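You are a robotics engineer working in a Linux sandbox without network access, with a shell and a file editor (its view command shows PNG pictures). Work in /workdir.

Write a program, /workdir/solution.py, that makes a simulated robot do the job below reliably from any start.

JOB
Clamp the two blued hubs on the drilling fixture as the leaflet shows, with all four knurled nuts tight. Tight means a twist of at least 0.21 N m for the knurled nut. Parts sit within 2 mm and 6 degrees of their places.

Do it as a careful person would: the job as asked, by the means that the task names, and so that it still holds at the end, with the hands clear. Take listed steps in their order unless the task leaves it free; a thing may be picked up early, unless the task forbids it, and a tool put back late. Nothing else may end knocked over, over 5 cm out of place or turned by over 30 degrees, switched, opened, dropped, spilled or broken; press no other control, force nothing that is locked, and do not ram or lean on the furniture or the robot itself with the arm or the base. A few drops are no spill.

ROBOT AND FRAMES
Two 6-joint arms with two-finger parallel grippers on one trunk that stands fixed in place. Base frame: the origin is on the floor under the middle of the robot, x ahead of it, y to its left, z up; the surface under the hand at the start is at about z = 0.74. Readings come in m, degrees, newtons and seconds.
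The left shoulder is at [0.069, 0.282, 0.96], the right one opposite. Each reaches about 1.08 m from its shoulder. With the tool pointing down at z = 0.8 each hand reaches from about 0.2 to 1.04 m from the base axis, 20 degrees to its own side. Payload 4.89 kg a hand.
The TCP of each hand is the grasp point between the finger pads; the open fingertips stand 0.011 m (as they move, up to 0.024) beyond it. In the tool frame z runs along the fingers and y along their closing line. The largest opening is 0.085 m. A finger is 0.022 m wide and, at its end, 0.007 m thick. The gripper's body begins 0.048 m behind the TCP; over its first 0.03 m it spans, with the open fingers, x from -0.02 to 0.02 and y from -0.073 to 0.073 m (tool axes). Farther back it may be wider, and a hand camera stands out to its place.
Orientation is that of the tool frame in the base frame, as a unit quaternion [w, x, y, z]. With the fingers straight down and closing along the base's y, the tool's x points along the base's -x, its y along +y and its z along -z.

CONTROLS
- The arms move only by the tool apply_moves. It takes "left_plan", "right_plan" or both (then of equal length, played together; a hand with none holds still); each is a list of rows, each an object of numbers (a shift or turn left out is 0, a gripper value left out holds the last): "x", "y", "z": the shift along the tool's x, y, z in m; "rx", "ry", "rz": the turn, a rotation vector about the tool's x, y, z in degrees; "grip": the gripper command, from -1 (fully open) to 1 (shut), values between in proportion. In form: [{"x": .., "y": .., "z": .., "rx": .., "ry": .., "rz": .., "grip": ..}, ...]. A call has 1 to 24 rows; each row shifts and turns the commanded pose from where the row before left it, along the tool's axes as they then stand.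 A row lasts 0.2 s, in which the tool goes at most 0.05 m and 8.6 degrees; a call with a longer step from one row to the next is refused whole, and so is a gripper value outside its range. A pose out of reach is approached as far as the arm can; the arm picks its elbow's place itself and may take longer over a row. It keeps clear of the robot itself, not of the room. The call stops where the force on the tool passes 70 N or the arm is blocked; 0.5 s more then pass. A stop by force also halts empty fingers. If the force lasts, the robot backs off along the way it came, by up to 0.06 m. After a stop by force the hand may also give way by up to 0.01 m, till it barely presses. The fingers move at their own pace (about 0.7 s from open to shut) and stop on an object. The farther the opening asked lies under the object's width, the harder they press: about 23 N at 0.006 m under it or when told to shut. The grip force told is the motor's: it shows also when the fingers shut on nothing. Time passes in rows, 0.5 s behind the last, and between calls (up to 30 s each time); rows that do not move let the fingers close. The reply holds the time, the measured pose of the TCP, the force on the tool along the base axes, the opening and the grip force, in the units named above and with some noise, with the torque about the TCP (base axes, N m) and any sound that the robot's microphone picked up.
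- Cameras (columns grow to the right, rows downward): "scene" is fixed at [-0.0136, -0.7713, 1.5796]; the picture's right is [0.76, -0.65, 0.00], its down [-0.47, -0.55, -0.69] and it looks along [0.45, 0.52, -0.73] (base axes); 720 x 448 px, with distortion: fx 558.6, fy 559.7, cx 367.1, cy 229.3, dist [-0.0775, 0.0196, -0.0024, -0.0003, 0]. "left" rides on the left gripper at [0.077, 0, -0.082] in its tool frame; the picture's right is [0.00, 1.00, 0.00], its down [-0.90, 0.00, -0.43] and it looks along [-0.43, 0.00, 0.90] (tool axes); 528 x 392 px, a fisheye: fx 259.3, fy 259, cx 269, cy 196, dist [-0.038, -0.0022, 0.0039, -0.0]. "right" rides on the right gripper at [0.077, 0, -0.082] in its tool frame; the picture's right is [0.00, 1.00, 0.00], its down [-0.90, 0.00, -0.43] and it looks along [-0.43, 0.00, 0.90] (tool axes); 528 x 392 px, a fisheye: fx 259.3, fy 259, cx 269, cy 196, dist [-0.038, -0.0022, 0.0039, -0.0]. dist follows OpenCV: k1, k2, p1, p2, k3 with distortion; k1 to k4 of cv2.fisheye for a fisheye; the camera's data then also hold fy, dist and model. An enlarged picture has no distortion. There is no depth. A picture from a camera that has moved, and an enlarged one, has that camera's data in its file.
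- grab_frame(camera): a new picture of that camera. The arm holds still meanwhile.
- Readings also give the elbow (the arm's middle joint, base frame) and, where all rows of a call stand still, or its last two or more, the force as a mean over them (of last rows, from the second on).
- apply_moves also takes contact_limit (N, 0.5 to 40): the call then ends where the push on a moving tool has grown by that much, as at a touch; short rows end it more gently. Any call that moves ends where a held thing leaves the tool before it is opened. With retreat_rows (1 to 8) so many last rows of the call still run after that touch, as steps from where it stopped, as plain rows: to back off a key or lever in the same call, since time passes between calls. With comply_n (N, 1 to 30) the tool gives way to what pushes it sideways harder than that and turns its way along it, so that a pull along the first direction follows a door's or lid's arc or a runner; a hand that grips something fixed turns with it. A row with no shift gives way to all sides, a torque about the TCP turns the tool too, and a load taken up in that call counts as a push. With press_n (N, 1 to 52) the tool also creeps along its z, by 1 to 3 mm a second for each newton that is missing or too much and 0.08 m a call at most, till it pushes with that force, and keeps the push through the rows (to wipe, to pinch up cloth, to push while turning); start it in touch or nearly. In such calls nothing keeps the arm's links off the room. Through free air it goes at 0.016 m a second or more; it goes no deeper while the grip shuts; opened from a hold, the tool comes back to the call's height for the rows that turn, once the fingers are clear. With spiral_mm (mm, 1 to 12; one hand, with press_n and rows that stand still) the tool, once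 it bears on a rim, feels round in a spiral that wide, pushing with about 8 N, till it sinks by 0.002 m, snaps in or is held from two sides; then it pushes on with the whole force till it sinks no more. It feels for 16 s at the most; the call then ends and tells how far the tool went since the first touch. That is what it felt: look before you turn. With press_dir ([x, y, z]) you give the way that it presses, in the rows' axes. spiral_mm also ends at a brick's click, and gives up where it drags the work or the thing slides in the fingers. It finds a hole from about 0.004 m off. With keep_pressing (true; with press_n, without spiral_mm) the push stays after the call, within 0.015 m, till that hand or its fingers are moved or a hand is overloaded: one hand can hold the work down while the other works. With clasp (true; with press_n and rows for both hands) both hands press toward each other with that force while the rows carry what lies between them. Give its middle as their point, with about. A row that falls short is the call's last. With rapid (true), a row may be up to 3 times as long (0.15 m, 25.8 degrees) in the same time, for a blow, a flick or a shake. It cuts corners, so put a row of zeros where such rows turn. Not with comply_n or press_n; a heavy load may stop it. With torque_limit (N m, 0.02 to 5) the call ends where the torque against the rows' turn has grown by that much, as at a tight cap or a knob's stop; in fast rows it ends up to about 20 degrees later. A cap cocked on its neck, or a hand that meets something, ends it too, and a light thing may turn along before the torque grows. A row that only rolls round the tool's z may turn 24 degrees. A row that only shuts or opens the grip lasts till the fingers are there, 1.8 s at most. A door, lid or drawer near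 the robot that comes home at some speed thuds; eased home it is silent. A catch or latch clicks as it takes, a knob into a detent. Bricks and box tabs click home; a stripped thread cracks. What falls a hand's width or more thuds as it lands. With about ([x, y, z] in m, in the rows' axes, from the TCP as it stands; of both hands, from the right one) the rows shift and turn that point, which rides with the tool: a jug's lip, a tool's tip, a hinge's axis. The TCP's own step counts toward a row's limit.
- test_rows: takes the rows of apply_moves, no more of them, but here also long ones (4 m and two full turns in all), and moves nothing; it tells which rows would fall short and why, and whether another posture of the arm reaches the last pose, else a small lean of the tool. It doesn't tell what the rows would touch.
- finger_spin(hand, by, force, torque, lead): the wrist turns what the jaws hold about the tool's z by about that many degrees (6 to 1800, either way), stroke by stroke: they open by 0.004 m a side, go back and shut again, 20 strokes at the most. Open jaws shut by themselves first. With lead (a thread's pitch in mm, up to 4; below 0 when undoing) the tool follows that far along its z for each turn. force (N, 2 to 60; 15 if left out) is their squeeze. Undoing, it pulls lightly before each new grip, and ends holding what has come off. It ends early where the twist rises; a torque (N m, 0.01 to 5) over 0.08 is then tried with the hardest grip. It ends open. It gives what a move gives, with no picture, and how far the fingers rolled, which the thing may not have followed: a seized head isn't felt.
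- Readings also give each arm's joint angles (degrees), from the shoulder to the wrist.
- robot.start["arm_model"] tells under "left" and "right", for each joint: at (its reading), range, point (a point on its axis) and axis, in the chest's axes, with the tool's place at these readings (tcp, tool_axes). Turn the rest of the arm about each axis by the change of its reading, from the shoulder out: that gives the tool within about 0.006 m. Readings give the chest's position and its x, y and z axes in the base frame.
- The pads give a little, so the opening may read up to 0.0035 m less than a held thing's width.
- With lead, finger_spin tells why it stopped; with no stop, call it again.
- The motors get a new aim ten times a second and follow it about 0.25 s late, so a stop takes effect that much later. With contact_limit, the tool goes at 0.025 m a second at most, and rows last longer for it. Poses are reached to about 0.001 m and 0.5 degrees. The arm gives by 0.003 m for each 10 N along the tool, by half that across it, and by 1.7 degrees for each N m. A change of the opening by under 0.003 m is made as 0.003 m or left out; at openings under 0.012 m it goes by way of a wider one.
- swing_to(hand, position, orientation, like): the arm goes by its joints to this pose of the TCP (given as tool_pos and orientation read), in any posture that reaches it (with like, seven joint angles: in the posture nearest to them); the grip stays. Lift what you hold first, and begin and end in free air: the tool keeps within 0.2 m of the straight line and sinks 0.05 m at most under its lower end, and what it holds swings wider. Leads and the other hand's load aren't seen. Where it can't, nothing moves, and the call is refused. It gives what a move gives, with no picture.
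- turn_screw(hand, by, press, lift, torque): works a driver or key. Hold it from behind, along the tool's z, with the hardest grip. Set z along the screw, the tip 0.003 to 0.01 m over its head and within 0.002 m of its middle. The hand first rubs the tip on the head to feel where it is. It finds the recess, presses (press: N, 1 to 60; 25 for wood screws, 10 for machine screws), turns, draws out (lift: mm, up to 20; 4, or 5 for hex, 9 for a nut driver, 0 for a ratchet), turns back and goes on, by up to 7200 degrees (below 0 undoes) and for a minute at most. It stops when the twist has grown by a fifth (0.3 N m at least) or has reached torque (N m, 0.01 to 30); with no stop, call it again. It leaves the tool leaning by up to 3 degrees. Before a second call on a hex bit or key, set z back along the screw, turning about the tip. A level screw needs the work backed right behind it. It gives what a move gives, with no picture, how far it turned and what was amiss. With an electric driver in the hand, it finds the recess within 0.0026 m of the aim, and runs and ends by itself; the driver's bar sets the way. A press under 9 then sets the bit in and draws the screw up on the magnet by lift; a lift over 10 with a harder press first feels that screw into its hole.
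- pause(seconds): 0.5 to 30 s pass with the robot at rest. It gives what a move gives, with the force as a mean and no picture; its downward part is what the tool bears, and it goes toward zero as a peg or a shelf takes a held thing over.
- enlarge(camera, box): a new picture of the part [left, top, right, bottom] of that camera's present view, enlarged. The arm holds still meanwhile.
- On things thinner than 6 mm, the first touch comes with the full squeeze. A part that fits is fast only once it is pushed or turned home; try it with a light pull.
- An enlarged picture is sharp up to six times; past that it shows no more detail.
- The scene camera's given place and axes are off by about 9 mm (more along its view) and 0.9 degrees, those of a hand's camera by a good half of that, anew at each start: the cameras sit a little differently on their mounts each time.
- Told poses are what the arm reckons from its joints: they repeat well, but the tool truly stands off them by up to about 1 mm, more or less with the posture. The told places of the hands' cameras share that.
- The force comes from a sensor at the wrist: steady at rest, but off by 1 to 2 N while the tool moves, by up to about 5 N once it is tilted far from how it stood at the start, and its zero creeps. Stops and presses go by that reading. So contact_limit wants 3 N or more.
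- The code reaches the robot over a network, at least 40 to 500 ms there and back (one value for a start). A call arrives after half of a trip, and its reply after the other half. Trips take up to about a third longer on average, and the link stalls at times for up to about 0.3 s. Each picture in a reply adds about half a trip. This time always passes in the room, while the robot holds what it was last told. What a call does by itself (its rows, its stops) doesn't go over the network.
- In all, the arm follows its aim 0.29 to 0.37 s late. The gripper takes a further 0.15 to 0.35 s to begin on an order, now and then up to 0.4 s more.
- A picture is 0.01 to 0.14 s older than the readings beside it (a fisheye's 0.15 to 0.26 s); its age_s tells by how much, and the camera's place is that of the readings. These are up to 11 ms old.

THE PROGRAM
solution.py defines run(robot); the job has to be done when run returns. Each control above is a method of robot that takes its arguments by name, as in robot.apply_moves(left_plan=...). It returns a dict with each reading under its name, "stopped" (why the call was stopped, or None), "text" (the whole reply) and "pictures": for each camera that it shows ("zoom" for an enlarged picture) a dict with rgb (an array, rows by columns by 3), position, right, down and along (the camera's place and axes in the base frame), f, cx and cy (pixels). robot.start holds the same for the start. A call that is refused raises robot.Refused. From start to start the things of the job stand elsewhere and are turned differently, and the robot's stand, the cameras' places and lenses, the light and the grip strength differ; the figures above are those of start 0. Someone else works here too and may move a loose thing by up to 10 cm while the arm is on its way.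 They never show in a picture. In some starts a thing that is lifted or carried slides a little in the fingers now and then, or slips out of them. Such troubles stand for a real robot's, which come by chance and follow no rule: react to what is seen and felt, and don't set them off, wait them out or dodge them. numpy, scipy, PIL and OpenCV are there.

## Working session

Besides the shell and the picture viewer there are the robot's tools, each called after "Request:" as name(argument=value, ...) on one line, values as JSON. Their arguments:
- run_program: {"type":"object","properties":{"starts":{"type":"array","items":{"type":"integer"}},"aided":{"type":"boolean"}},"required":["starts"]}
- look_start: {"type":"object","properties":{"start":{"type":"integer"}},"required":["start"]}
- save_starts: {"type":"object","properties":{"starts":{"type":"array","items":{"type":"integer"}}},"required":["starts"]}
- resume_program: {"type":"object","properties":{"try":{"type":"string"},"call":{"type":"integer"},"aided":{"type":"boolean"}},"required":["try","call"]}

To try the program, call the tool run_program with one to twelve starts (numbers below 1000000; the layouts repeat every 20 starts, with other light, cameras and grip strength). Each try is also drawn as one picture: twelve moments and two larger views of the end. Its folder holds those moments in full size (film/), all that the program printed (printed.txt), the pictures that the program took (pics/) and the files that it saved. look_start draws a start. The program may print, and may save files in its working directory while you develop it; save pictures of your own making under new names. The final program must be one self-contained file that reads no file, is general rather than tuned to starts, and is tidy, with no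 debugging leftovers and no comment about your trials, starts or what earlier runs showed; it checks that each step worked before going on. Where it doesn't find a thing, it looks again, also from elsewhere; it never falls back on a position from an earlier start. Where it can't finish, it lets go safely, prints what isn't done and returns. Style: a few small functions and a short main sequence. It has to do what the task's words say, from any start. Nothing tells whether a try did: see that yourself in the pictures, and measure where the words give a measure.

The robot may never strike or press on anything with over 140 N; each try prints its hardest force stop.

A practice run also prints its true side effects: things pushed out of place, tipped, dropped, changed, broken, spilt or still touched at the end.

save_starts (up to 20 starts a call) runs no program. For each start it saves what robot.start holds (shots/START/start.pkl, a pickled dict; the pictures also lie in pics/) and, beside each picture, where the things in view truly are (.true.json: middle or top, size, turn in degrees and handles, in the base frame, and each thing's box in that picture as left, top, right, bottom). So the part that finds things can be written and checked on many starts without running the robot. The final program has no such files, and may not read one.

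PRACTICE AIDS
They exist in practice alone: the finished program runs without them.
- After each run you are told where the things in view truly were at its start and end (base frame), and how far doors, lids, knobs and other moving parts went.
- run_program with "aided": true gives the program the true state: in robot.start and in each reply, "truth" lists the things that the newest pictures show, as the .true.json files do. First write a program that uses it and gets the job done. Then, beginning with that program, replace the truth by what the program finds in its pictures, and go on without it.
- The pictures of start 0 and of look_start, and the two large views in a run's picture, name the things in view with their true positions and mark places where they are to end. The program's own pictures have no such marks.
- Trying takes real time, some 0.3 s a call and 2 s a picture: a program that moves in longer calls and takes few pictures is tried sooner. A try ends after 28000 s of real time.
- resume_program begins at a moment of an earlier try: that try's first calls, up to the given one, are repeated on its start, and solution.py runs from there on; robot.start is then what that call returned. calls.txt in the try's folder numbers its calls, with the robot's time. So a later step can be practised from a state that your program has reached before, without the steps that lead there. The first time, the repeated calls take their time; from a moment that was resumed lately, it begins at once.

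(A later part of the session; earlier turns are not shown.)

View /tmp/m.png

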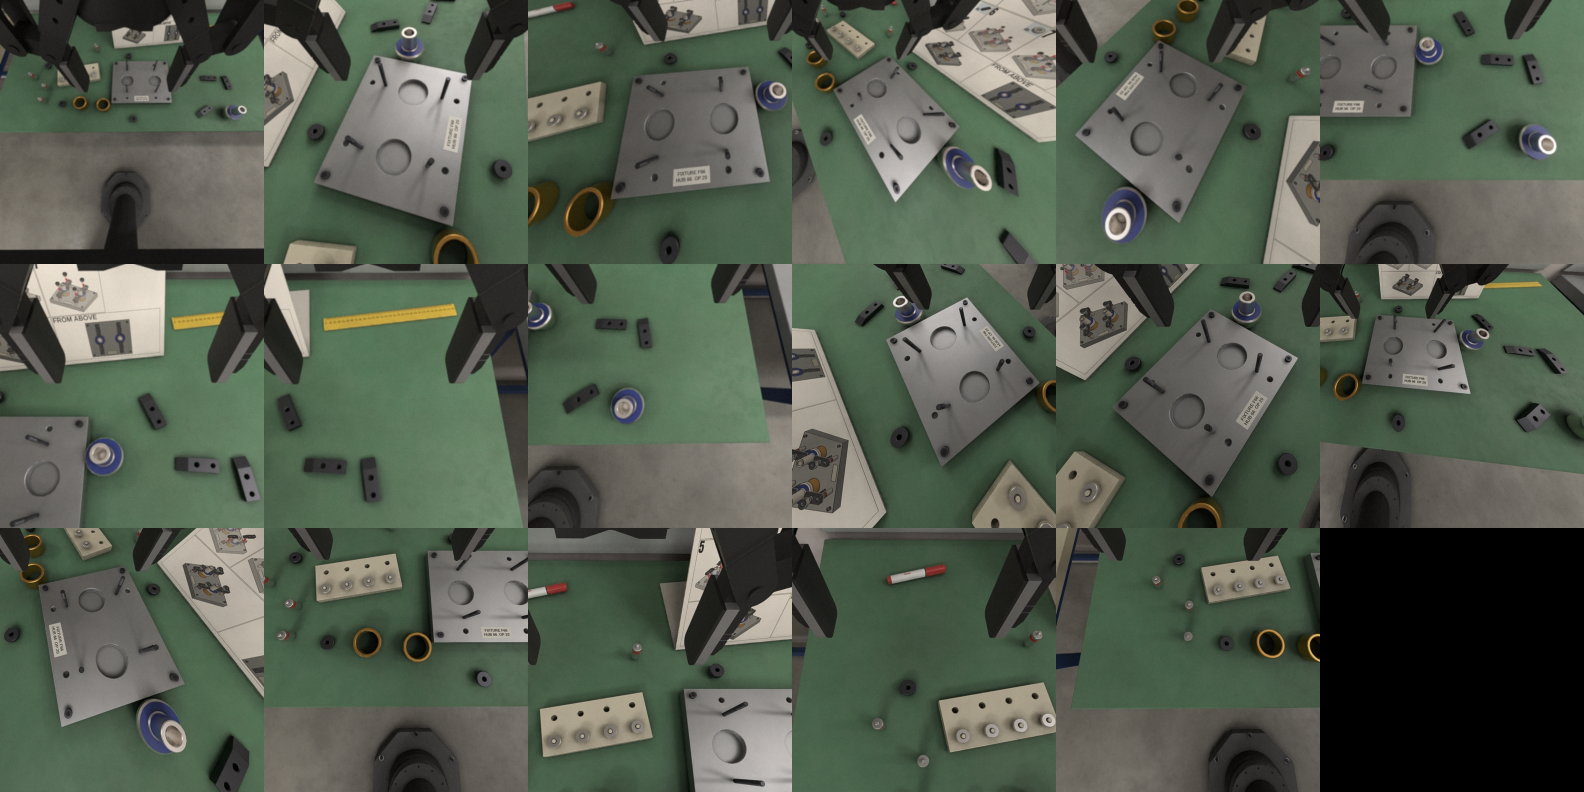

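Request:
run_program(starts=[1,2,3,4,5,6,7,9,10,11,12,13])

```text
start 1: the program ran to its end; ended at 69 s after 37 calls; force stops 0; side effects: none; picture: runs/011_start1/film.png
truly, at the start (base frame, m): nest ring middle [0.372, -0.028, 0.756], turned -104.0 degrees; blued hub middle [0.381, -0.459, 0.776], turned -37.0 degrees; nest ring middle [0.796, 0.15, 0.756], turned -42.0 degrees; blued hub middle [0.446, -0.313, 0.776], turned 63.0 degrees; heel post middle [0.42, 0.279, 0.765], turned -70.0 degrees; strap clamp middle [0.698, -0.227, 0.746], turned 171.0 degrees; thick washer middle [0.507, 0.257, 0.768], turned -82.0 degrees; heel post middle [0.471, 0.323, 0.765], turned 25.0 degrees; strap clamp middle [0.581, -0.329, 0.746], turned -17.0 degrees; thick washer middle [0.514, 0.207, 0.768], turned -82.0 degrees; heel post middle [0.549, 0.383, 0.765], turned 173.0 degrees; strap clamp middle [0.576, -0.562, 0.746], turned 15.0 degrees; thick washer middle [0.521, 0.158, 0.768], turned -82.0 degrees; heel post middle [0.683, -0.088, 0.765], turned 85.0 degrees; strap clamp middle [0.677, -0.407, 0.746], turned -87.0 degrees; thick washer middle [0.527, 0.108, 0.768], turned -82.0 degrees
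truly, at the end (base frame, m): nest ring middle [0.372, -0.028, 0.756], turned -104.0 degrees; blued hub middle [0.381, -0.459, 0.776], turned -37.0 degrees; nest ring middle [0.796, 0.15, 0.756], turned -42.0 degrees; blued hub middle [0.446, -0.313, 0.776], turned 63.0 degrees; heel post middle [0.42, 0.279, 0.765], turned -70.0 degrees; strap clamp middle [0.698, -0.227, 0.746], turned 171.0 degrees; thick washer middle [0.507, 0.257, 0.768], turned -82.0 degrees; heel post middle [0.471, 0.323, 0.765], turned 25.0 degrees; strap clamp middle [0.581, -0.329, 0.746], turned -17.0 degrees; thick washer middle [0.514, 0.207, 0.768], turned -82.0 degrees; heel post middle [0.549, 0.383, 0.765], turned 173.0 degrees; strap clamp middle [0.576, -0.562, 0.746], turned 15.0 degrees; thick washer middle [0.521, 0.158, 0.768], turned -82.0 degrees; heel post middle [0.683, -0.088, 0.765], turned 85.0 degrees; strap clamp middle [0.677, -0.407, 0.746], turned -87.0 degrees; thick washer middle [0.527, 0.108, 0.768], turned -82.0 degrees

start 2: the program ran to its end; ended at 71 s after 37 calls; force stops 0; side effects: none; picture: runs/011_start2/film.png
truly, at the start (base frame, m): nest ring middle [0.385, 0.128, 0.756], turned -118.0 degrees; blued hub middle [0.45, -0.372, 0.776], turned -88.0 degrees; nest ring middle [0.573, 0.37, 0.756], turned 29.0 degrees; blued hub middle [0.39, -0.488, 0.776], turned 53.0 degrees; heel post middle [0.671, 0.098, 0.765], turned 44.0 degrees; strap clamp middle [0.381, -0.281, 0.746], turned 155.0 degrees; thick washer middle [0.547, 0.214, 0.768], turned -93.0 degrees; heel post middle [0.8, 0.171, 0.765], turned 113.0 degrees; strap clamp middle [0.634, -0.379, 0.746], turned 87.0 degrees; thick washer middle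 [0.544, 0.164, 0.768], turned -93.0 degrees; heel post middle [0.399, -0.021, 0.765], turned 2.0 degrees; strap clamp middle [0.605, -0.525, 0.746], turned 10.0 degrees; thick washer middle [0.541, 0.114, 0.768], turned -93.0 degrees; heel post middle [0.468, 0.112, 0.765], turned -7.0 degrees; strap clamp middle [0.805, -0.426, 0.746], turned 97.0 degrees; thick washer middle [0.539, 0.064, 0.768], turned -93.0 degrees
truly, at the end (base frame, m): nest ring middle [0.385, 0.128, 0.756], turned -118.0 degrees; blued hub middle [0.45, -0.372, 0.776], turned -88.0 degrees; nest ring middle [0.573, 0.37, 0.756], turned 29.0 degrees; blued hub middle [0.39, -0.488, 0.776], turned 53.0 degrees; heel post middle [0.671, 0.098, 0.765], turned 44.0 degrees; strap clamp middle [0.381, -0.281, 0.746], turned 155.0 degrees; thick washer middle [0.547, 0.214, 0.768], turned -93.0 degrees; heel post middle [0.8, 0.171, 0.765], turned 113.0 degrees; strap clamp middle [0.634, -0.379, 0.746], turned 87.0 degrees; thick washer middle [0.544, 0.164, 0.768], turned -93.0 degrees; heel post middle [0.399, -0.021, 0.765], turned 2.0 degrees; strap clamp middle [0.605, -0.525, 0.746], turned 10.0 degrees; thick washer middle [0.541, 0.114, 0.768], turned -93.0 degrees; heel post middle [0.468, 0.112, 0.765], turned -7.0 degrees; strap clamp middle [0.805, -0.426, 0.746], turned 97.0 degrees; thick washer middle [0.539, 0.064, 0.768], turned -93.0 degrees

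start 3: the program ran to its end; ended at 63 s after 37 calls; force stops 0; side effects: none; picture: runs/011_start3/film.png
truly, at the start (base frame, m): nest ring middle [0.319, 0.172, 0.756], turned 86.0 degrees; blued hub middle [0.402, -0.28, 0.776], turned 10.0 degrees; nest ring middle [0.289, 0.02, 0.756], turned -92.0 degrees; blued hub middle [0.515, -0.366, 0.776], turned 157.0 degrees; heel post middle [0.355, 0.104, 0.765], turned 95.0 degrees; strap clamp middle [0.61, -0.016, 0.746], turned -169.0 degrees; thick washer middle [0.492, 0.275, 0.768], turned -90.0 degrees; heel post middle [0.468, 0.068, 0.765], turned 93.0 degrees; strap clamp middle [0.293, -0.105, 0.746], turned -38.0 degrees; thick washer middle [0.492, 0.225, 0.768], turned -90.0 degrees; heel post middle [0.588, 0.22, 0.765], turned -21.0 degrees; strap clamp middle [0.583, -0.231, 0.746], turned -49.0 degrees; thick washer middle [0.492, 0.175, 0.768], turned -90.0 degrees; heel post middle [0.376, 0.197, 0.765], turned -173.0 degrees; strap clamp middle [0.528, -0.474, 0.746], turned -74.0 degrees; thick washer middle [0.492, 0.125, 0.768], turned -90.0 degrees
truly, at the end (base frame, m): nest ring middle [0.319, 0.172, 0.756], turned 86.0 degrees; blued hub middle [0.402, -0.28, 0.776], turned 10.0 degrees; nest ring middle [0.289, 0.02, 0.756], turned -92.0 degrees; blued hub middle [0.515, -0.366, 0.776], turned 157.0 degrees; heel post middle [0.355, 0.104, 0.765], turned 95.0 degrees; strap clamp middle [0.61, -0.016, 0.746], turned -169.0 degrees; thick washer middle [0.492, 0.275, 0.768], turned -90.0 degrees; heel post middle [0.468, 0.068, 0.765], turned 93.0 degrees; strap clamp middle [0.293, -0.105, 0.746], turned -38.0 degrees; thick washer middle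 [0.492, 0.225, 0.768], turned -90.0 degrees; heel post middle [0.588, 0.22, 0.765], turned -21.0 degrees; strap clamp middle [0.583, -0.231, 0.746], turned -49.0 degrees; thick washer middle [0.492, 0.175, 0.768], turned -90.0 degrees; heel post middle [0.376, 0.197, 0.765], turned -173.0 degrees; strap clamp middle [0.528, -0.474, 0.746], turned -74.0 degrees; thick washer middle [0.492, 0.125, 0.768], turned -90.0 degrees

start 4: the program ran to its end; ended at 78 s after 37 calls; force stops 0; side effects: none; picture: runs/011_start4/film.png
truly, at the start (base frame, m): nest ring middle [0.301, 0.29, 0.756], turned -58.0 degrees; blued hub middle [0.329, -0.088, 0.776], turned 152.0 degrees; nest ring middle [0.467, 0.362, 0.756], turned -133.0 degrees; blued hub middle [0.453, -0.316, 0.776], turned 178.0 degrees; heel post middle [0.466, 0.272, 0.765], turned 11.0 degrees; strap clamp middle [0.593, -0.368, 0.746], turned -140.0 degrees; thick washer middle [0.542, 0.275, 0.768], turned -90.0 degrees; heel post middle [0.337, 0.012, 0.749], turned -77.0 degrees; strap clamp middle [0.565, -0.478, 0.746], turned 134.0 degrees; thick washer middle [0.542, 0.225, 0.768], turned -90.0 degrees; heel post middle [0.333, 0.101, 0.765], turned -42.0 degrees; strap clamp middle [0.648, -0.04, 0.746], turned -13.0 degrees; thick washer middle [0.542, 0.175, 0.768], turned -90.0 degrees; heel post middle [0.67, 0.203, 0.765], turned 164.0 degrees; strap clamp middle [0.341, -0.515, 0.746], turned -172.0 degrees; thick washer middle [0.542, 0.125, 0.768], turned -90.0 degrees
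truly, at the end (base frame, m): nest ring middle [0.301, 0.29, 0.756], turned -58.0 degrees; blued hub middle [0.329, -0.088, 0.776], turned 152.0 degrees; nest ring middle [0.467, 0.362, 0.756], turned -133.0 degrees; blued hub middle [0.453, -0.316, 0.776], turned 178.0 degrees; heel post middle [0.466, 0.272, 0.765], turned 11.0 degrees; strap clamp middle [0.593, -0.368, 0.746], turned -140.0 degrees; thick washer middle [0.542, 0.275, 0.768], turned -90.0 degrees; heel post middle [0.337, 0.012, 0.749], turned -77.0 degrees; strap clamp middle [0.565, -0.478, 0.746], turned 134.0 degrees; thick washer middle [0.542, 0.225, 0.768], turned -90.0 degrees; heel post middle [0.333, 0.101, 0.765], turned -42.0 degrees; strap clamp middle [0.648, -0.04, 0.746], turned -13.0 degrees; thick washer middle [0.542, 0.175, 0.768], turned -90.0 degrees; heel post middle [0.67, 0.203, 0.765], turned 164.0 degrees; strap clamp middle [0.341, -0.515, 0.746], turned -172.0 degrees; thick washer middle [0.542, 0.125, 0.768], turned -90.0 degrees

start 5: the program ran to its end; ended at 72 s after 37 calls; force stops 0; side effects: none; picture: runs/011_start5/film.png
truly, at the start (base frame, m): nest ring middle [0.353, 0.095, 0.756], turned -91.0 degrees; blued hub middle [0.574, -0.382, 0.776], turned -138.0 degrees; nest ring middle [0.375, 0.3, 0.756], turned 7.0 degrees; blued hub middle [0.465, -0.24, 0.776], turned 27.0 degrees; heel post middle [0.428, 0.189, 0.765], turned -171.0 degrees; strap clamp middle [0.601, -0.202, 0.746], turned -97.0 degrees; thick washer middle [0.542, 0.325, 0.768], turned -90.0 degrees; heel post middle [0.382, 0.372, 0.765], turned 128.0 degrees; strap clamp middle [0.342, -0.247, 0.746], turned -79.0 degrees; thick washer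 middle [0.542, 0.275, 0.768], turned -90.0 degrees; heel post middle [0.465, 0.303, 0.765], turned 70.0 degrees; strap clamp middle [0.642, -0.002, 0.746], turned 19.0 degrees; thick washer middle [0.542, 0.225, 0.768], turned -90.0 degrees; heel post middle [0.594, 0.1, 0.765], turned 30.0 degrees; strap clamp middle [0.396, -0.426, 0.746], turned 87.0 degrees; thick washer middle [0.542, 0.175, 0.768], turned -90.0 degrees
truly, at the end (base frame, m): nest ring middle [0.353, 0.095, 0.756], turned -91.0 degrees; blued hub middle [0.574, -0.382, 0.776], turned -138.0 degrees; nest ring middle [0.375, 0.3, 0.756], turned 7.0 degrees; blued hub middle [0.465, -0.24, 0.776], turned 27.0 degrees; heel post middle [0.428, 0.189, 0.765], turned -171.0 degrees; strap clamp middle [0.601, -0.202, 0.746], turned -97.0 degrees; thick washer middle [0.542, 0.325, 0.768], turned -90.0 degrees; heel post middle [0.382, 0.372, 0.765], turned 128.0 degrees; strap clamp middle [0.342, -0.247, 0.746], turned -79.0 degrees; thick washer middle [0.542, 0.275, 0.768], turned -90.0 degrees; heel post middle [0.465, 0.303, 0.765], turned 70.0 degrees; strap clamp middle [0.642, -0.002, 0.746], turned 19.0 degrees; thick washer middle [0.542, 0.225, 0.768], turned -90.0 degrees; heel post middle [0.594, 0.1, 0.765], turned 30.0 degrees; strap clamp middle [0.396, -0.426, 0.746], turned 87.0 degrees; thick washer middle [0.542, 0.175, 0.768], turned -90.0 degrees

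start 6: the program ran to its end; ended at 80 s after 37 calls; force stops 0; side effects: none; picture: runs/011_start6/film.png
truly, at the start (base frame, m): nest ring middle [0.624, 0.226, 0.756], turned 52.0 degrees; blued hub middle [0.61, -0.224, 0.776], turned 52.0 degrees; nest ring middle [0.564, 0.353, 0.756], turned 141.0 degrees; blued hub middle [0.571, -0.48, 0.776], turned -143.0 degrees; heel post middle [0.632, 0.356, 0.765], turned 160.0 degrees; strap clamp middle [0.633, -0.369, 0.746], turned 178.0 degrees; thick washer middle [0.747, 0.296, 0.768], turned -83.0 degrees; heel post middle [0.65, 0.301, 0.765], turned -116.0 degrees; strap clamp middle [0.495, -0.327, 0.746], turned -49.0 degrees; thick washer middle [0.753, 0.246, 0.768], turned -83.0 degrees; heel post middle [0.568, 0.461, 0.765], turned -149.0 degrees; strap clamp middle [0.67, -0.509, 0.746], turned -13.0 degrees; thick washer middle [0.759, 0.196, 0.768], turned -83.0 degrees; heel post middle [0.613, 0.157, 0.765], turned -177.0 degrees; strap clamp middle [0.813, -0.413, 0.746], turned -44.0 degrees; thick washer middle [0.765, 0.147, 0.768], turned -83.0 degrees
truly, at the end (base frame, m): nest ring middle [0.624, 0.226, 0.756], turned 52.0 degrees; blued hub middle [0.61, -0.224, 0.776], turned 52.0 degrees; nest ring middle [0.564, 0.353, 0.756], turned 141.0 degrees; blued hub middle [0.571, -0.48, 0.776], turned -143.0 degrees; heel post middle [0.632, 0.356, 0.765], turned 160.0 degrees; strap clamp middle [0.633, -0.369, 0.746], turned 178.0 degrees; thick washer middle [0.747, 0.296, 0.768], turned -83.0 degrees; heel post middle [0.65, 0.301, 0.765], turned -116.0 degrees; strap clamp middle [0.495, -0.327, 0.746], turned -49.0 degrees; thick washer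 middle [0.753, 0.246, 0.768], turned -83.0 degrees; heel post middle [0.568, 0.461, 0.765], turned -149.0 degrees; strap clamp middle [0.67, -0.509, 0.746], turned -13.0 degrees; thick washer middle [0.759, 0.196, 0.768], turned -83.0 degrees; heel post middle [0.613, 0.157, 0.765], turned -177.0 degrees; strap clamp middle [0.813, -0.413, 0.746], turned -44.0 degrees; thick washer middle [0.765, 0.147, 0.768], turned -83.0 degrees

start 7: the program ran to its end; ended at 64 s after 37 calls; force stops 0; side effects: none; picture: runs/011_start7/film.png
truly, at the start (base frame, m): nest ring middle [0.304, 0.095, 0.756], turned 110.0 degrees; blued hub middle [0.597, -0.178, 0.776], turned -5.0 degrees; nest ring middle [0.381, 0.443, 0.756], turned 161.0 degrees; blued hub middle [0.475, -0.392, 0.776], turned -36.0 degrees; heel post middle [0.708, 0.235, 0.765], turned 15.0 degrees; strap clamp middle [0.564, -0.288, 0.746], turned -72.0 degrees; thick washer middle [0.475, 0.287, 0.768], turned -91.0 degrees; heel post middle [0.645, 0.236, 0.765], turned -35.0 degrees; strap clamp middle [0.451, -0.259, 0.746], turned 82.0 degrees; thick washer middle [0.475, 0.237, 0.768], turned -91.0 degrees; heel post middle [0.315, 0.172, 0.765], turned -65.0 degrees; strap clamp middle [0.356, -0.432, 0.746], turned -6.0 degrees; thick washer middle [0.474, 0.187, 0.768], turned -91.0 degrees; heel post middle [0.632, -0.011, 0.765], turned 150.0 degrees; strap clamp middle [0.344, -0.288, 0.746], turned -28.0 degrees; thick washer middle [0.473, 0.137, 0.768], turned -91.0 degrees
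truly, at the end (base frame, m): nest ring middle [0.304, 0.095, 0.756], turned 110.0 degrees; blued hub middle [0.597, -0.178, 0.776], turned -5.0 degrees; nest ring middle [0.381, 0.443, 0.756], turned 161.0 degrees; blued hub middle [0.475, -0.392, 0.776], turned -36.0 degrees; heel post middle [0.708, 0.235, 0.765], turned 15.0 degrees; strap clamp middle [0.564, -0.288, 0.746], turned -72.0 degrees; thick washer middle [0.475, 0.287, 0.768], turned -91.0 degrees; heel post middle [0.645, 0.236, 0.765], turned -35.0 degrees; strap clamp middle [0.451, -0.259, 0.746], turned 82.0 degrees; thick washer middle [0.475, 0.237, 0.768], turned -91.0 degrees; heel post middle [0.315, 0.172, 0.765], turned -65.0 degrees; strap clamp middle [0.356, -0.432, 0.746], turned -6.0 degrees; thick washer middle [0.474, 0.187, 0.768], turned -91.0 degrees; heel post middle [0.632, -0.011, 0.765], turned 150.0 degrees; strap clamp middle [0.344, -0.288, 0.746], turned -28.0 degrees; thick washer middle [0.473, 0.137, 0.768], turned -91.0 degrees

start 9: the program ran to its end; ended at 65 s after 37 calls; force stops 0; side effects: none; picture: runs/011_start9/film.png
truly, at the start (base frame, m): nest ring middle [0.449, -0.006, 0.756], turned -158.0 degrees; blued hub middle [0.543, -0.374, 0.776], turned -174.0 degrees; nest ring middle [0.477, 0.391, 0.756], turned 0.0 degrees; blued hub middle [0.732, -0.059, 0.776], turned -35.0 degrees; heel post middle [0.75, 0.185, 0.765], turned -43.0 degrees; strap clamp middle [0.636, -0.19, 0.746], turned -58.0 degrees; thick washer middle [0.593, 0.412, 0.768], turned -73.0 degrees; heel post middle [0.746, 0.051, 0.765], turned 14.0 degrees; strap clamp middle [0.755, -0.309, 0.746], turned -170.0 degrees; thick washer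 middle [0.607, 0.364, 0.768], turned -73.0 degrees; heel post middle [0.592, 0.496, 0.765], turned -135.0 degrees; strap clamp middle [0.427, -0.125, 0.746], turned -100.0 degrees; thick washer middle [0.621, 0.316, 0.768], turned -73.0 degrees; heel post middle [0.752, 0.138, 0.765], turned -14.0 degrees; strap clamp middle [0.643, -0.091, 0.746], turned 159.0 degrees; thick washer middle [0.636, 0.268, 0.768], turned -73.0 degrees
truly, at the end (base frame, m): nest ring middle [0.449, -0.006, 0.756], turned -158.0 degrees; blued hub middle [0.543, -0.374, 0.776], turned -174.0 degrees; nest ring middle [0.477, 0.391, 0.756], turned 0.0 degrees; blued hub middle [0.732, -0.059, 0.776], turned -35.0 degrees; heel post middle [0.75, 0.185, 0.765], turned -43.0 degrees; strap clamp middle [0.636, -0.19, 0.746], turned -58.0 degrees; thick washer middle [0.593, 0.412, 0.768], turned -73.0 degrees; heel post middle [0.746, 0.051, 0.765], turned 14.0 degrees; strap clamp middle [0.755, -0.309, 0.746], turned -170.0 degrees; thick washer middle [0.607, 0.364, 0.768], turned -73.0 degrees; heel post middle [0.592, 0.496, 0.765], turned -135.0 degrees; strap clamp middle [0.427, -0.125, 0.746], turned -100.0 degrees; thick washer middle [0.621, 0.316, 0.768], turned -73.0 degrees; heel post middle [0.752, 0.138, 0.765], turned -14.0 degrees; strap clamp middle [0.643, -0.091, 0.746], turned 159.0 degrees; thick washer middle [0.636, 0.268, 0.768], turned -73.0 degrees

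start 10: the program ran to its end; ended at 78 s after 37 calls; force stops 0; side effects: none; picture: runs/011_start10/film.png
truly, at the start (base frame, m): nest ring middle [0.286, 0.133, 0.756], turned 146.0 degrees; blued hub middle [0.382, -0.237, 0.776], turned 99.0 degrees; nest ring middle [0.357, 0.316, 0.756], turned 27.0 degrees; blued hub middle [0.501, -0.375, 0.776], turned 115.0 degrees; heel post middle [0.331, 0.236, 0.765], turned -152.0 degrees; strap clamp middle [0.291, -0.413, 0.746], turned -11.0 degrees; thick washer middle [0.492, 0.325, 0.768], turned -90.0 degrees; heel post middle [0.26, 0.203, 0.765], turned 30.0 degrees; strap clamp middle [0.488, -0.234, 0.746], turned -117.0 degrees; thick washer middle [0.492, 0.275, 0.768], turned -90.0 degrees; heel post middle [0.449, 0.179, 0.765], turned -172.0 degrees; strap clamp middle [0.628, -0.235, 0.746], turned 171.0 degrees; thick washer middle [0.492, 0.225, 0.768], turned -90.0 degrees; heel post middle [0.28, -0.063, 0.765], turned -115.0 degrees; strap clamp middle [0.425, -0.555, 0.746], turned -168.0 degrees; thick washer middle [0.492, 0.175, 0.768], turned -90.0 degrees
truly, at the end (base frame, m): nest ring middle [0.286, 0.133, 0.756], turned 146.0 degrees; blued hub middle [0.382, -0.237, 0.776], turned 99.0 degrees; nest ring middle [0.357, 0.316, 0.756], turned 27.0 degrees; blued hub middle [0.501, -0.375, 0.776], turned 115.0 degrees; heel post middle [0.331, 0.236, 0.765], turned -152.0 degrees; strap clamp middle [0.291, -0.413, 0.746], turned -11.0 degrees; thick washer middle [0.492, 0.325, 0.768], turned -90.0 degrees; heel post middle [0.26, 0.203, 0.765], turned 30.0 degrees; strap clamp middle [0.488, -0.234, 0.746], turned -117.0 degrees; thick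 washer middle [0.492, 0.275, 0.768], turned -90.0 degrees; heel post middle [0.449, 0.179, 0.765], turned -172.0 degrees; strap clamp middle [0.628, -0.235, 0.746], turned 171.0 degrees; thick washer middle [0.492, 0.225, 0.768], turned -90.0 degrees; heel post middle [0.28, -0.063, 0.765], turned -115.0 degrees; strap clamp middle [0.425, -0.555, 0.746], turned -168.0 degrees; thick washer middle [0.492, 0.175, 0.768], turned -90.0 degrees

start 11: the program ran to its end; ended at 62 s after 37 calls; force stops 0; side effects: none; picture: runs/011_start11/film.png
truly, at the start (base frame, m): nest ring middle [0.575, 0.447, 0.756], turned -29.0 degrees; blued hub middle [0.837, -0.327, 0.776], turned 4.0 degrees; nest ring middle [0.88, 0.329, 0.756], turned -71.0 degrees; blued hub middle [0.663, -0.234, 0.776], turned -8.0 degrees; heel post middle [0.8, 0.447, 0.765], turned 29.0 degrees; strap clamp middle [0.525, -0.175, 0.746], turned 120.0 degrees; thick washer middle [0.742, 0.375, 0.768], turned -90.0 degrees; heel post middle [0.677, 0.198, 0.765], turned 99.0 degrees; strap clamp middle [0.641, -0.41, 0.746], turned 43.0 degrees; thick washer middle [0.742, 0.325, 0.768], turned -90.0 degrees; heel post middle [0.705, 0.145, 0.765], turned -162.0 degrees; strap clamp middle [0.568, -0.269, 0.746], turned 62.0 degrees; thick washer middle [0.742, 0.275, 0.768], turned -90.0 degrees; heel post middle [0.572, 0.005, 0.765], turned 19.0 degrees; strap clamp middle [0.804, -0.176, 0.746], turned -175.0 degrees; thick washer middle [0.742, 0.225, 0.768], turned -90.0 degrees
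truly, at the end (base frame, m): nest ring middle [0.575, 0.447, 0.756], turned -29.0 degrees; blued hub middle [0.837, -0.327, 0.776], turned 4.0 degrees; nest ring middle [0.88, 0.329, 0.756], turned -71.0 degrees; blued hub middle [0.663, -0.234, 0.776], turned -8.0 degrees; heel post middle [0.8, 0.447, 0.765], turned 29.0 degrees; strap clamp middle [0.525, -0.175, 0.746], turned 120.0 degrees; thick washer middle [0.742, 0.375, 0.768], turned -90.0 degrees; heel post middle [0.677, 0.198, 0.765], turned 99.0 degrees; strap clamp middle [0.641, -0.41, 0.746], turned 43.0 degrees; thick washer middle [0.742, 0.325, 0.768], turned -90.0 degrees; heel post middle [0.705, 0.145, 0.765], turned -162.0 degrees; strap clamp middle [0.568, -0.269, 0.746], turned 62.0 degrees; thick washer middle [0.742, 0.275, 0.768], turned -90.0 degrees; heel post middle [0.572, 0.005, 0.765], turned 19.0 degrees; strap clamp middle [0.804, -0.176, 0.746], turned -175.0 degrees; thick washer middle [0.742, 0.225, 0.768], turned -90.0 degrees

start 12: the program ran to its end; ended at 60 s after 37 calls; force stops 0; side effects: none; picture: runs/011_start12/film.png
truly, at the start (base frame, m): nest ring middle [0.316, -0.019, 0.756], turned 108.0 degrees; blued hub middle [0.451, -0.11, 0.776], turned 94.0 degrees; nest ring middle [0.464, 0.532, 0.756], turned 82.0 degrees; blued hub middle [0.74, -0.252, 0.776], turned 109.0 degrees; heel post middle [0.415, 0.28, 0.765], turned 49.0 degrees; strap clamp middle [0.566, -0.155, 0.746], turned -64.0 degrees; thick washer middle [0.55, 0.392, 0.768], turned -92.0 degrees; heel post middle [0.422, 0.237, 0.765], turned 142.0 degrees; strap clamp middle [0.454, -0.205, 0.746], turned 164.0 degrees; thick washer middle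 [0.548, 0.343, 0.768], turned -92.0 degrees; heel post middle [0.386, 0.502, 0.765], turned 69.0 degrees; strap clamp middle [0.63, -0.34, 0.746], turned -159.0 degrees; thick washer middle [0.546, 0.293, 0.768], turned -92.0 degrees; heel post middle [0.364, 0.359, 0.765], turned 18.0 degrees; strap clamp middle [0.348, -0.209, 0.746], turned -112.0 degrees; thick washer middle [0.544, 0.243, 0.768], turned -92.0 degrees
truly, at the end (base frame, m): nest ring middle [0.316, -0.019, 0.756], turned 108.0 degrees; blued hub middle [0.451, -0.11, 0.776], turned 94.0 degrees; nest ring middle [0.464, 0.532, 0.756], turned 82.0 degrees; blued hub middle [0.74, -0.252, 0.776], turned 109.0 degrees; heel post middle [0.415, 0.28, 0.765], turned 49.0 degrees; strap clamp middle [0.566, -0.155, 0.746], turned -64.0 degrees; thick washer middle [0.55, 0.392, 0.768], turned -92.0 degrees; heel post middle [0.422, 0.237, 0.765], turned 142.0 degrees; strap clamp middle [0.454, -0.205, 0.746], turned 164.0 degrees; thick washer middle [0.548, 0.343, 0.768], turned -92.0 degrees; heel post middle [0.386, 0.502, 0.765], turned 69.0 degrees; strap clamp middle [0.63, -0.34, 0.746], turned -159.0 degrees; thick washer middle [0.546, 0.293, 0.768], turned -92.0 degrees; heel post middle [0.364, 0.359, 0.765], turned 18.0 degrees; strap clamp middle [0.348, -0.209, 0.746], turned -112.0 degrees; thick washer middle [0.544, 0.243, 0.768], turned -92.0 degrees

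start 13: the program ran to its end; ended at 65 s after 37 calls; force stops 0; side effects: none; picture: runs/011_start13/film.png
truly, at the start (base frame, m): nest ring middle [0.525, 0.021, 0.756], turned 90.0 degrees; blued hub middle [0.477, -0.142, 0.776], turned -98.0 degrees; nest ring middle [0.506, 0.274, 0.756], turned -10.0 degrees; blued hub middle [0.537, -0.557, 0.776], turned -139.0 degrees; heel post middle [0.779, 0.259, 0.765], turned 81.0 degrees; strap clamp middle [0.683, -0.328, 0.746], turned 149.0 degrees; thick washer middle [0.668, 0.25, 0.768], turned -87.0 degrees; heel post middle [0.837, 0.209, 0.765], turned -13.0 degrees; strap clamp middle [0.585, -0.343, 0.746], turned -140.0 degrees; thick washer middle [0.67, 0.2, 0.768], turned -87.0 degrees; heel post middle [0.844, 0.307, 0.765], turned 48.0 degrees; strap clamp middle [0.781, -0.404, 0.746], turned -114.0 degrees; thick washer middle [0.673, 0.15, 0.768], turned -87.0 degrees; heel post middle [0.689, 0.036, 0.765], turned 84.0 degrees; strap clamp middle [0.701, -0.552, 0.746], turned 89.0 degrees; thick washer middle [0.675, 0.1, 0.768], turned -87.0 degrees
truly, at the end (base frame, m): nest ring middle [0.525, 0.021, 0.756], turned 90.0 degrees; blued hub middle [0.477, -0.142, 0.776], turned -98.0 degrees; nest ring middle [0.506, 0.274, 0.756], turned -10.0 degrees; blued hub middle [0.537, -0.557, 0.776], turned -139.0 degrees; heel post middle [0.779, 0.259, 0.765], turned 81.0 degrees; strap clamp middle [0.683, -0.328, 0.746], turned 149.0 degrees; thick washer middle [0.668, 0.25, 0.768], turned -87.0 degrees; heel post middle [0.837, 0.209, 0.765], turned -13.0 degrees; strap clamp middle [0.585, -0.343, 0.746], turned -140.0 degrees; thick washer middle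 [0.67, 0.2, 0.768], turned -87.0 degrees; heel post middle [0.844, 0.307, 0.765], turned 48.0 degrees; strap clamp middle [0.781, -0.404, 0.746], turned -114.0 degrees; thick washer middle [0.673, 0.15, 0.768], turned -87.0 degrees; heel post middle [0.689, 0.036, 0.765], turned 84.0 degrees; strap clamp middle [0.701, -0.552, 0.746], turned 89.0 degrees; thick washer middle [0.675, 0.1, 0.768], turned -87.0 degrees
```

Request:
run_program(starts=[14,15,16,17,18,19])

```text
start 14: the program ran to its end; ended at 78 s after 37 calls; force stops 0; side effects: none; picture: runs/012_start14/film.png
truly, at the start (base frame, m): nest ring middle [0.465, 0.301, 0.756], turned 106.0 degrees; blued hub middle [0.736, -0.437, 0.776], turned 79.0 degrees; nest ring middle [0.434, 0.147, 0.756], turned -132.0 degrees; blued hub middle [0.649, -0.558, 0.776], turned -94.0 degrees; heel post middle [0.594, 0.007, 0.765], turned -160.0 degrees; strap clamp middle [0.639, -0.474, 0.746], turned 99.0 degrees; thick washer middle [0.647, 0.201, 0.768], turned -84.0 degrees; heel post middle [0.702, 0.287, 0.765], turned -47.0 degrees; strap clamp middle [0.485, -0.336, 0.746], turned 7.0 degrees; thick washer middle [0.652, 0.151, 0.768], turned -84.0 degrees; heel post middle [0.563, 0.082, 0.765], turned -9.0 degrees; strap clamp middle [0.45, -0.447, 0.746], turned -24.0 degrees; thick washer middle [0.657, 0.101, 0.768], turned -84.0 degrees; heel post middle [0.404, -0.096, 0.765], turned -144.0 degrees; strap clamp middle [0.607, -0.328, 0.746], turned 128.0 degrees; thick washer middle [0.663, 0.052, 0.768], turned -84.0 degrees
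truly, at the end (base frame, m): nest ring middle [0.465, 0.301, 0.756], turned 106.0 degrees; blued hub middle [0.736, -0.437, 0.776], turned 79.0 degrees; nest ring middle [0.434, 0.147, 0.756], turned -132.0 degrees; blued hub middle [0.649, -0.558, 0.776], turned -94.0 degrees; heel post middle [0.594, 0.007, 0.765], turned -160.0 degrees; strap clamp middle [0.639, -0.474, 0.746], turned 99.0 degrees; thick washer middle [0.647, 0.201, 0.768], turned -84.0 degrees; heel post middle [0.702, 0.287, 0.765], turned -47.0 degrees; strap clamp middle [0.485, -0.336, 0.746], turned 7.0 degrees; thick washer middle [0.652, 0.151, 0.768], turned -84.0 degrees; heel post middle [0.563, 0.082, 0.765], turned -9.0 degrees; strap clamp middle [0.45, -0.447, 0.746], turned -24.0 degrees; thick washer middle [0.657, 0.101, 0.768], turned -84.0 degrees; heel post middle [0.404, -0.096, 0.765], turned -144.0 degrees; strap clamp middle [0.607, -0.328, 0.746], turned 128.0 degrees; thick washer middle [0.663, 0.052, 0.768], turned -84.0 degrees

start 15: the program ran to its end; ended at 67 s after 37 calls; force stops 0; side effects: none; picture: runs/012_start15/film.png
truly, at the start (base frame, m): nest ring middle [0.433, -0.086, 0.756], turned 83.0 degrees; blued hub middle [0.437, -0.208, 0.776], turned 35.0 degrees; nest ring middle [0.443, 0.033, 0.756], turned 101.0 degrees; blued hub middle [0.541, -0.418, 0.776], turned 78.0 degrees; heel post middle [0.759, 0.271, 0.765], turned 11.0 degrees; strap clamp middle [0.559, -0.574, 0.746], turned 24.0 degrees; thick washer middle [0.647, 0.244, 0.768], turned -85.0 degrees; heel post middle [0.544, 0.388, 0.765], turned 136.0 degrees; strap clamp middle [0.725, -0.227, 0.746], turned -23.0 degrees; thick washer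 middle [0.651, 0.195, 0.768], turned -85.0 degrees; heel post middle [0.475, 0.284, 0.765], turned -143.0 degrees; strap clamp middle [0.685, -0.344, 0.746], turned -173.0 degrees; thick washer middle [0.656, 0.145, 0.768], turned -85.0 degrees; heel post middle [0.772, 0.074, 0.765], turned -86.0 degrees; strap clamp middle [0.641, -0.533, 0.746], turned 91.0 degrees; thick washer middle [0.66, 0.095, 0.768], turned -85.0 degrees
truly, at the end (base frame, m): nest ring middle [0.433, -0.086, 0.756], turned 83.0 degrees; blued hub middle [0.437, -0.208, 0.776], turned 35.0 degrees; nest ring middle [0.443, 0.033, 0.756], turned 101.0 degrees; blued hub middle [0.541, -0.418, 0.776], turned 78.0 degrees; heel post middle [0.759, 0.271, 0.765], turned 11.0 degrees; strap clamp middle [0.559, -0.574, 0.746], turned 24.0 degrees; thick washer middle [0.647, 0.244, 0.768], turned -85.0 degrees; heel post middle [0.544, 0.388, 0.765], turned 136.0 degrees; strap clamp middle [0.725, -0.227, 0.746], turned -23.0 degrees; thick washer middle [0.651, 0.195, 0.768], turned -85.0 degrees; heel post middle [0.475, 0.284, 0.765], turned -143.0 degrees; strap clamp middle [0.685, -0.344, 0.746], turned -173.0 degrees; thick washer middle [0.656, 0.145, 0.768], turned -85.0 degrees; heel post middle [0.772, 0.074, 0.765], turned -86.0 degrees; strap clamp middle [0.641, -0.533, 0.746], turned 91.0 degrees; thick washer middle [0.66, 0.095, 0.768], turned -85.0 degrees

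start 16: the program ran to its end; ended at 69 s after 37 calls; force stops 0; side effects: none; picture: runs/012_start16/film.png
truly, at the start (base frame, m): nest ring middle [0.449, 0.511, 0.756], turned 27.0 degrees; blued hub middle [0.361, -0.19, 0.776], turned -104.0 degrees; nest ring middle [0.6, 0.422, 0.756], turned 174.0 degrees; blued hub middle [0.519, -0.456, 0.776], turned 82.0 degrees; heel post middle [0.547, 0.149, 0.765], turned -82.0 degrees; strap clamp middle [0.343, -0.089, 0.746], turned -16.0 degrees; thick washer middle [0.466, 0.372, 0.768], turned -111.0 degrees; heel post middle [0.531, 0.446, 0.765], turned 4.0 degrees; strap clamp middle [0.517, -0.262, 0.746], turned -69.0 degrees; thick washer middle [0.448, 0.325, 0.768], turned -111.0 degrees; heel post middle [0.309, 0.244, 0.765], turned 105.0 degrees; strap clamp middle [0.675, -0.403, 0.746], turned 42.0 degrees; thick washer middle [0.43, 0.279, 0.768], turned -111.0 degrees; heel post middle [0.613, 0.299, 0.765], turned -24.0 degrees; strap clamp middle [0.483, -0.338, 0.746], turned 70.0 degrees; thick washer middle [0.412, 0.232, 0.768], turned -111.0 degrees
truly, at the end (base frame, m): nest ring middle [0.449, 0.511, 0.756], turned 27.0 degrees; blued hub middle [0.361, -0.19, 0.776], turned -104.0 degrees; nest ring middle [0.6, 0.422, 0.756], turned 174.0 degrees; blued hub middle [0.519, -0.456, 0.776], turned 82.0 degrees; heel post middle [0.547, 0.149, 0.765], turned -82.0 degrees; strap clamp middle [0.343, -0.089, 0.746], turned -16.0 degrees; thick washer middle [0.466, 0.372, 0.768], turned -111.0 degrees; heel post middle [0.531, 0.446, 0.765], turned 4.0 degrees; strap clamp middle [0.517, -0.262, 0.746], turned -69.0 degrees; thick washer middle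 [0.448, 0.325, 0.768], turned -111.0 degrees; heel post middle [0.309, 0.244, 0.765], turned 105.0 degrees; strap clamp middle [0.675, -0.403, 0.746], turned 42.0 degrees; thick washer middle [0.43, 0.279, 0.768], turned -111.0 degrees; heel post middle [0.613, 0.299, 0.765], turned -24.0 degrees; strap clamp middle [0.483, -0.338, 0.746], turned 70.0 degrees; thick washer middle [0.412, 0.232, 0.768], turned -111.0 degrees

start 17: the program ran to its end; ended at 81 s after 37 calls; force stops 0; side effects: none; picture: runs/012_start17/film.png
truly, at the start (base frame, m): nest ring middle [0.378, 0.214, 0.756], turned 153.0 degrees; blued hub middle [0.644, -0.454, 0.776], turned -80.0 degrees; nest ring middle [0.43, 0.384, 0.756], turned -69.0 degrees; blued hub middle [0.355, -0.554, 0.776], turned 81.0 degrees; heel post middle [0.559, 0.28, 0.765], turned -51.0 degrees; strap clamp middle [0.342, -0.231, 0.746], turned -7.0 degrees; thick washer middle [0.561, 0.216, 0.768], turned -84.0 degrees; heel post middle [0.387, 0.282, 0.765], turned 74.0 degrees; strap clamp middle [0.609, -0.291, 0.746], turned -104.0 degrees; thick washer middle [0.567, 0.166, 0.768], turned -84.0 degrees; heel post middle [0.328, -0.036, 0.765], turned 135.0 degrees; strap clamp middle [0.511, -0.287, 0.746], turned -170.0 degrees; thick washer middle [0.572, 0.116, 0.768], turned -84.0 degrees; heel post middle [0.632, -0.216, 0.765], turned -139.0 degrees; strap clamp middle [0.509, -0.461, 0.746], turned -41.0 degrees; thick washer middle [0.578, 0.067, 0.768], turned -84.0 degrees
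truly, at the end (base frame, m): nest ring middle [0.378, 0.214, 0.756], turned 153.0 degrees; blued hub middle [0.644, -0.454, 0.776], turned -80.0 degrees; nest ring middle [0.43, 0.384, 0.756], turned -69.0 degrees; blued hub middle [0.355, -0.554, 0.776], turned 81.0 degrees; heel post middle [0.559, 0.28, 0.765], turned -51.0 degrees; strap clamp middle [0.342, -0.231, 0.746], turned -7.0 degrees; thick washer middle [0.561, 0.216, 0.768], turned -84.0 degrees; heel post middle [0.387, 0.282, 0.765], turned 74.0 degrees; strap clamp middle [0.609, -0.291, 0.746], turned -104.0 degrees; thick washer middle [0.567, 0.166, 0.768], turned -84.0 degrees; heel post middle [0.328, -0.036, 0.765], turned 135.0 degrees; strap clamp middle [0.511, -0.287, 0.746], turned -170.0 degrees; thick washer middle [0.572, 0.116, 0.768], turned -84.0 degrees; heel post middle [0.632, -0.216, 0.765], turned -139.0 degrees; strap clamp middle [0.509, -0.461, 0.746], turned -41.0 degrees; thick washer middle [0.578, 0.067, 0.768], turned -84.0 degrees

start 18: the program ran to its end; ended at 70 s after 37 calls; force stops 0; side effects: none; picture: runs/012_start18/film.png
truly, at the start (base frame, m): nest ring middle [0.359, 0.12, 0.756], turned -9.0 degrees; blued hub middle [0.404, -0.26, 0.776], turned 85.0 degrees; nest ring middle [0.633, 0.256, 0.756], turned -149.0 degrees; blued hub middle [0.579, -0.459, 0.776], turned -117.0 degrees; heel post middle [0.593, 0.13, 0.765], turned 112.0 degrees; strap clamp middle [0.418, -0.381, 0.746], turned 176.0 degrees; thick washer middle [0.477, 0.284, 0.768], turned -91.0 degrees; heel post middle [0.533, 0.07, 0.765], turned -59.0 degrees; strap clamp middle [0.288, -0.157, 0.746], turned -36.0 degrees; thick washer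 middle [0.476, 0.234, 0.768], turned -91.0 degrees; heel post middle [0.375, 0.295, 0.765], turned -177.0 degrees; strap clamp middle [0.405, -0.497, 0.746], turned -132.0 degrees; thick washer middle [0.475, 0.184, 0.768], turned -91.0 degrees; heel post middle [0.287, 0.175, 0.765], turned -50.0 degrees; strap clamp middle [0.518, -0.613, 0.746], turned 129.0 degrees; thick washer middle [0.474, 0.134, 0.768], turned -91.0 degrees
truly, at the end (base frame, m): nest ring middle [0.359, 0.12, 0.756], turned -9.0 degrees; blued hub middle [0.404, -0.26, 0.776], turned 85.0 degrees; nest ring middle [0.633, 0.256, 0.756], turned -149.0 degrees; blued hub middle [0.579, -0.459, 0.776], turned -117.0 degrees; heel post middle [0.593, 0.13, 0.765], turned 112.0 degrees; strap clamp middle [0.418, -0.381, 0.746], turned 176.0 degrees; thick washer middle [0.477, 0.284, 0.768], turned -91.0 degrees; heel post middle [0.533, 0.07, 0.765], turned -59.0 degrees; strap clamp middle [0.288, -0.157, 0.746], turned -36.0 degrees; thick washer middle [0.476, 0.234, 0.768], turned -91.0 degrees; heel post middle [0.375, 0.295, 0.765], turned -177.0 degrees; strap clamp middle [0.405, -0.497, 0.746], turned -132.0 degrees; thick washer middle [0.475, 0.184, 0.768], turned -91.0 degrees; heel post middle [0.287, 0.175, 0.765], turned -50.0 degrees; strap clamp middle [0.518, -0.613, 0.746], turned 129.0 degrees; thick washer middle [0.474, 0.134, 0.768], turned -91.0 degrees

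start 19: the program ran to its end; ended at 69 s after 37 calls; force stops 0; side effects: none; picture: runs/012_start19/film.png
truly, at the start (base frame, m): nest ring middle [0.323, 0.05, 0.756], turned -47.0 degrees; blued hub middle [0.367, -0.283, 0.776], turned -44.0 degrees; nest ring middle [0.355, 0.386, 0.756], turned 143.0 degrees; blued hub middle [0.641, -0.415, 0.776], turned -66.0 degrees; heel post middle [0.665, 0.331, 0.765], turned -97.0 degrees; strap clamp middle [0.396, -0.179, 0.746], turned 23.0 degrees; thick washer middle [0.564, 0.394, 0.768], turned -88.0 degrees; heel post middle [0.624, 0.103, 0.765], turned -28.0 degrees; strap clamp middle [0.571, -0.219, 0.746], turned -145.0 degrees; thick washer middle [0.565, 0.344, 0.768], turned -88.0 degrees; heel post middle [0.48, 0.304, 0.765], turned -73.0 degrees; strap clamp middle [0.486, -0.168, 0.746], turned -48.0 degrees; thick washer middle [0.567, 0.294, 0.768], turned -88.0 degrees; heel post middle [0.426, 0.388, 0.765], turned 163.0 degrees; strap clamp middle [0.49, -0.304, 0.746], turned -57.0 degrees; thick washer middle [0.569, 0.244, 0.768], turned -88.0 degrees
truly, at the end (base frame, m): nest ring middle [0.323, 0.05, 0.756], turned -47.0 degrees; blued hub middle [0.367, -0.283, 0.776], turned -44.0 degrees; nest ring middle [0.355, 0.386, 0.756], turned 143.0 degrees; blued hub middle [0.641, -0.415, 0.776], turned -66.0 degrees; heel post middle [0.665, 0.331, 0.765], turned -97.0 degrees; strap clamp middle [0.396, -0.179, 0.746], turned 23.0 degrees; thick washer middle [0.564, 0.394, 0.768], turned -88.0 degrees; heel post middle [0.624, 0.103, 0.765], turned -28.0 degrees; strap clamp middle [0.571, -0.219, 0.746], turned -145.0 degrees; thick washer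 middle [0.565, 0.344, 0.768], turned -88.0 degrees; heel post middle [0.48, 0.304, 0.765], turned -73.0 degrees; strap clamp middle [0.486, -0.168, 0.746], turned -48.0 degrees; thick washer middle [0.567, 0.294, 0.768], turned -88.0 degrees; heel post middle [0.426, 0.388, 0.765], turned 163.0 degrees; strap clamp middle [0.49, -0.304, 0.746], turned -57.0 degrees; thick washer middle [0.569, 0.244, 0.768], turned -88.0 degrees
```

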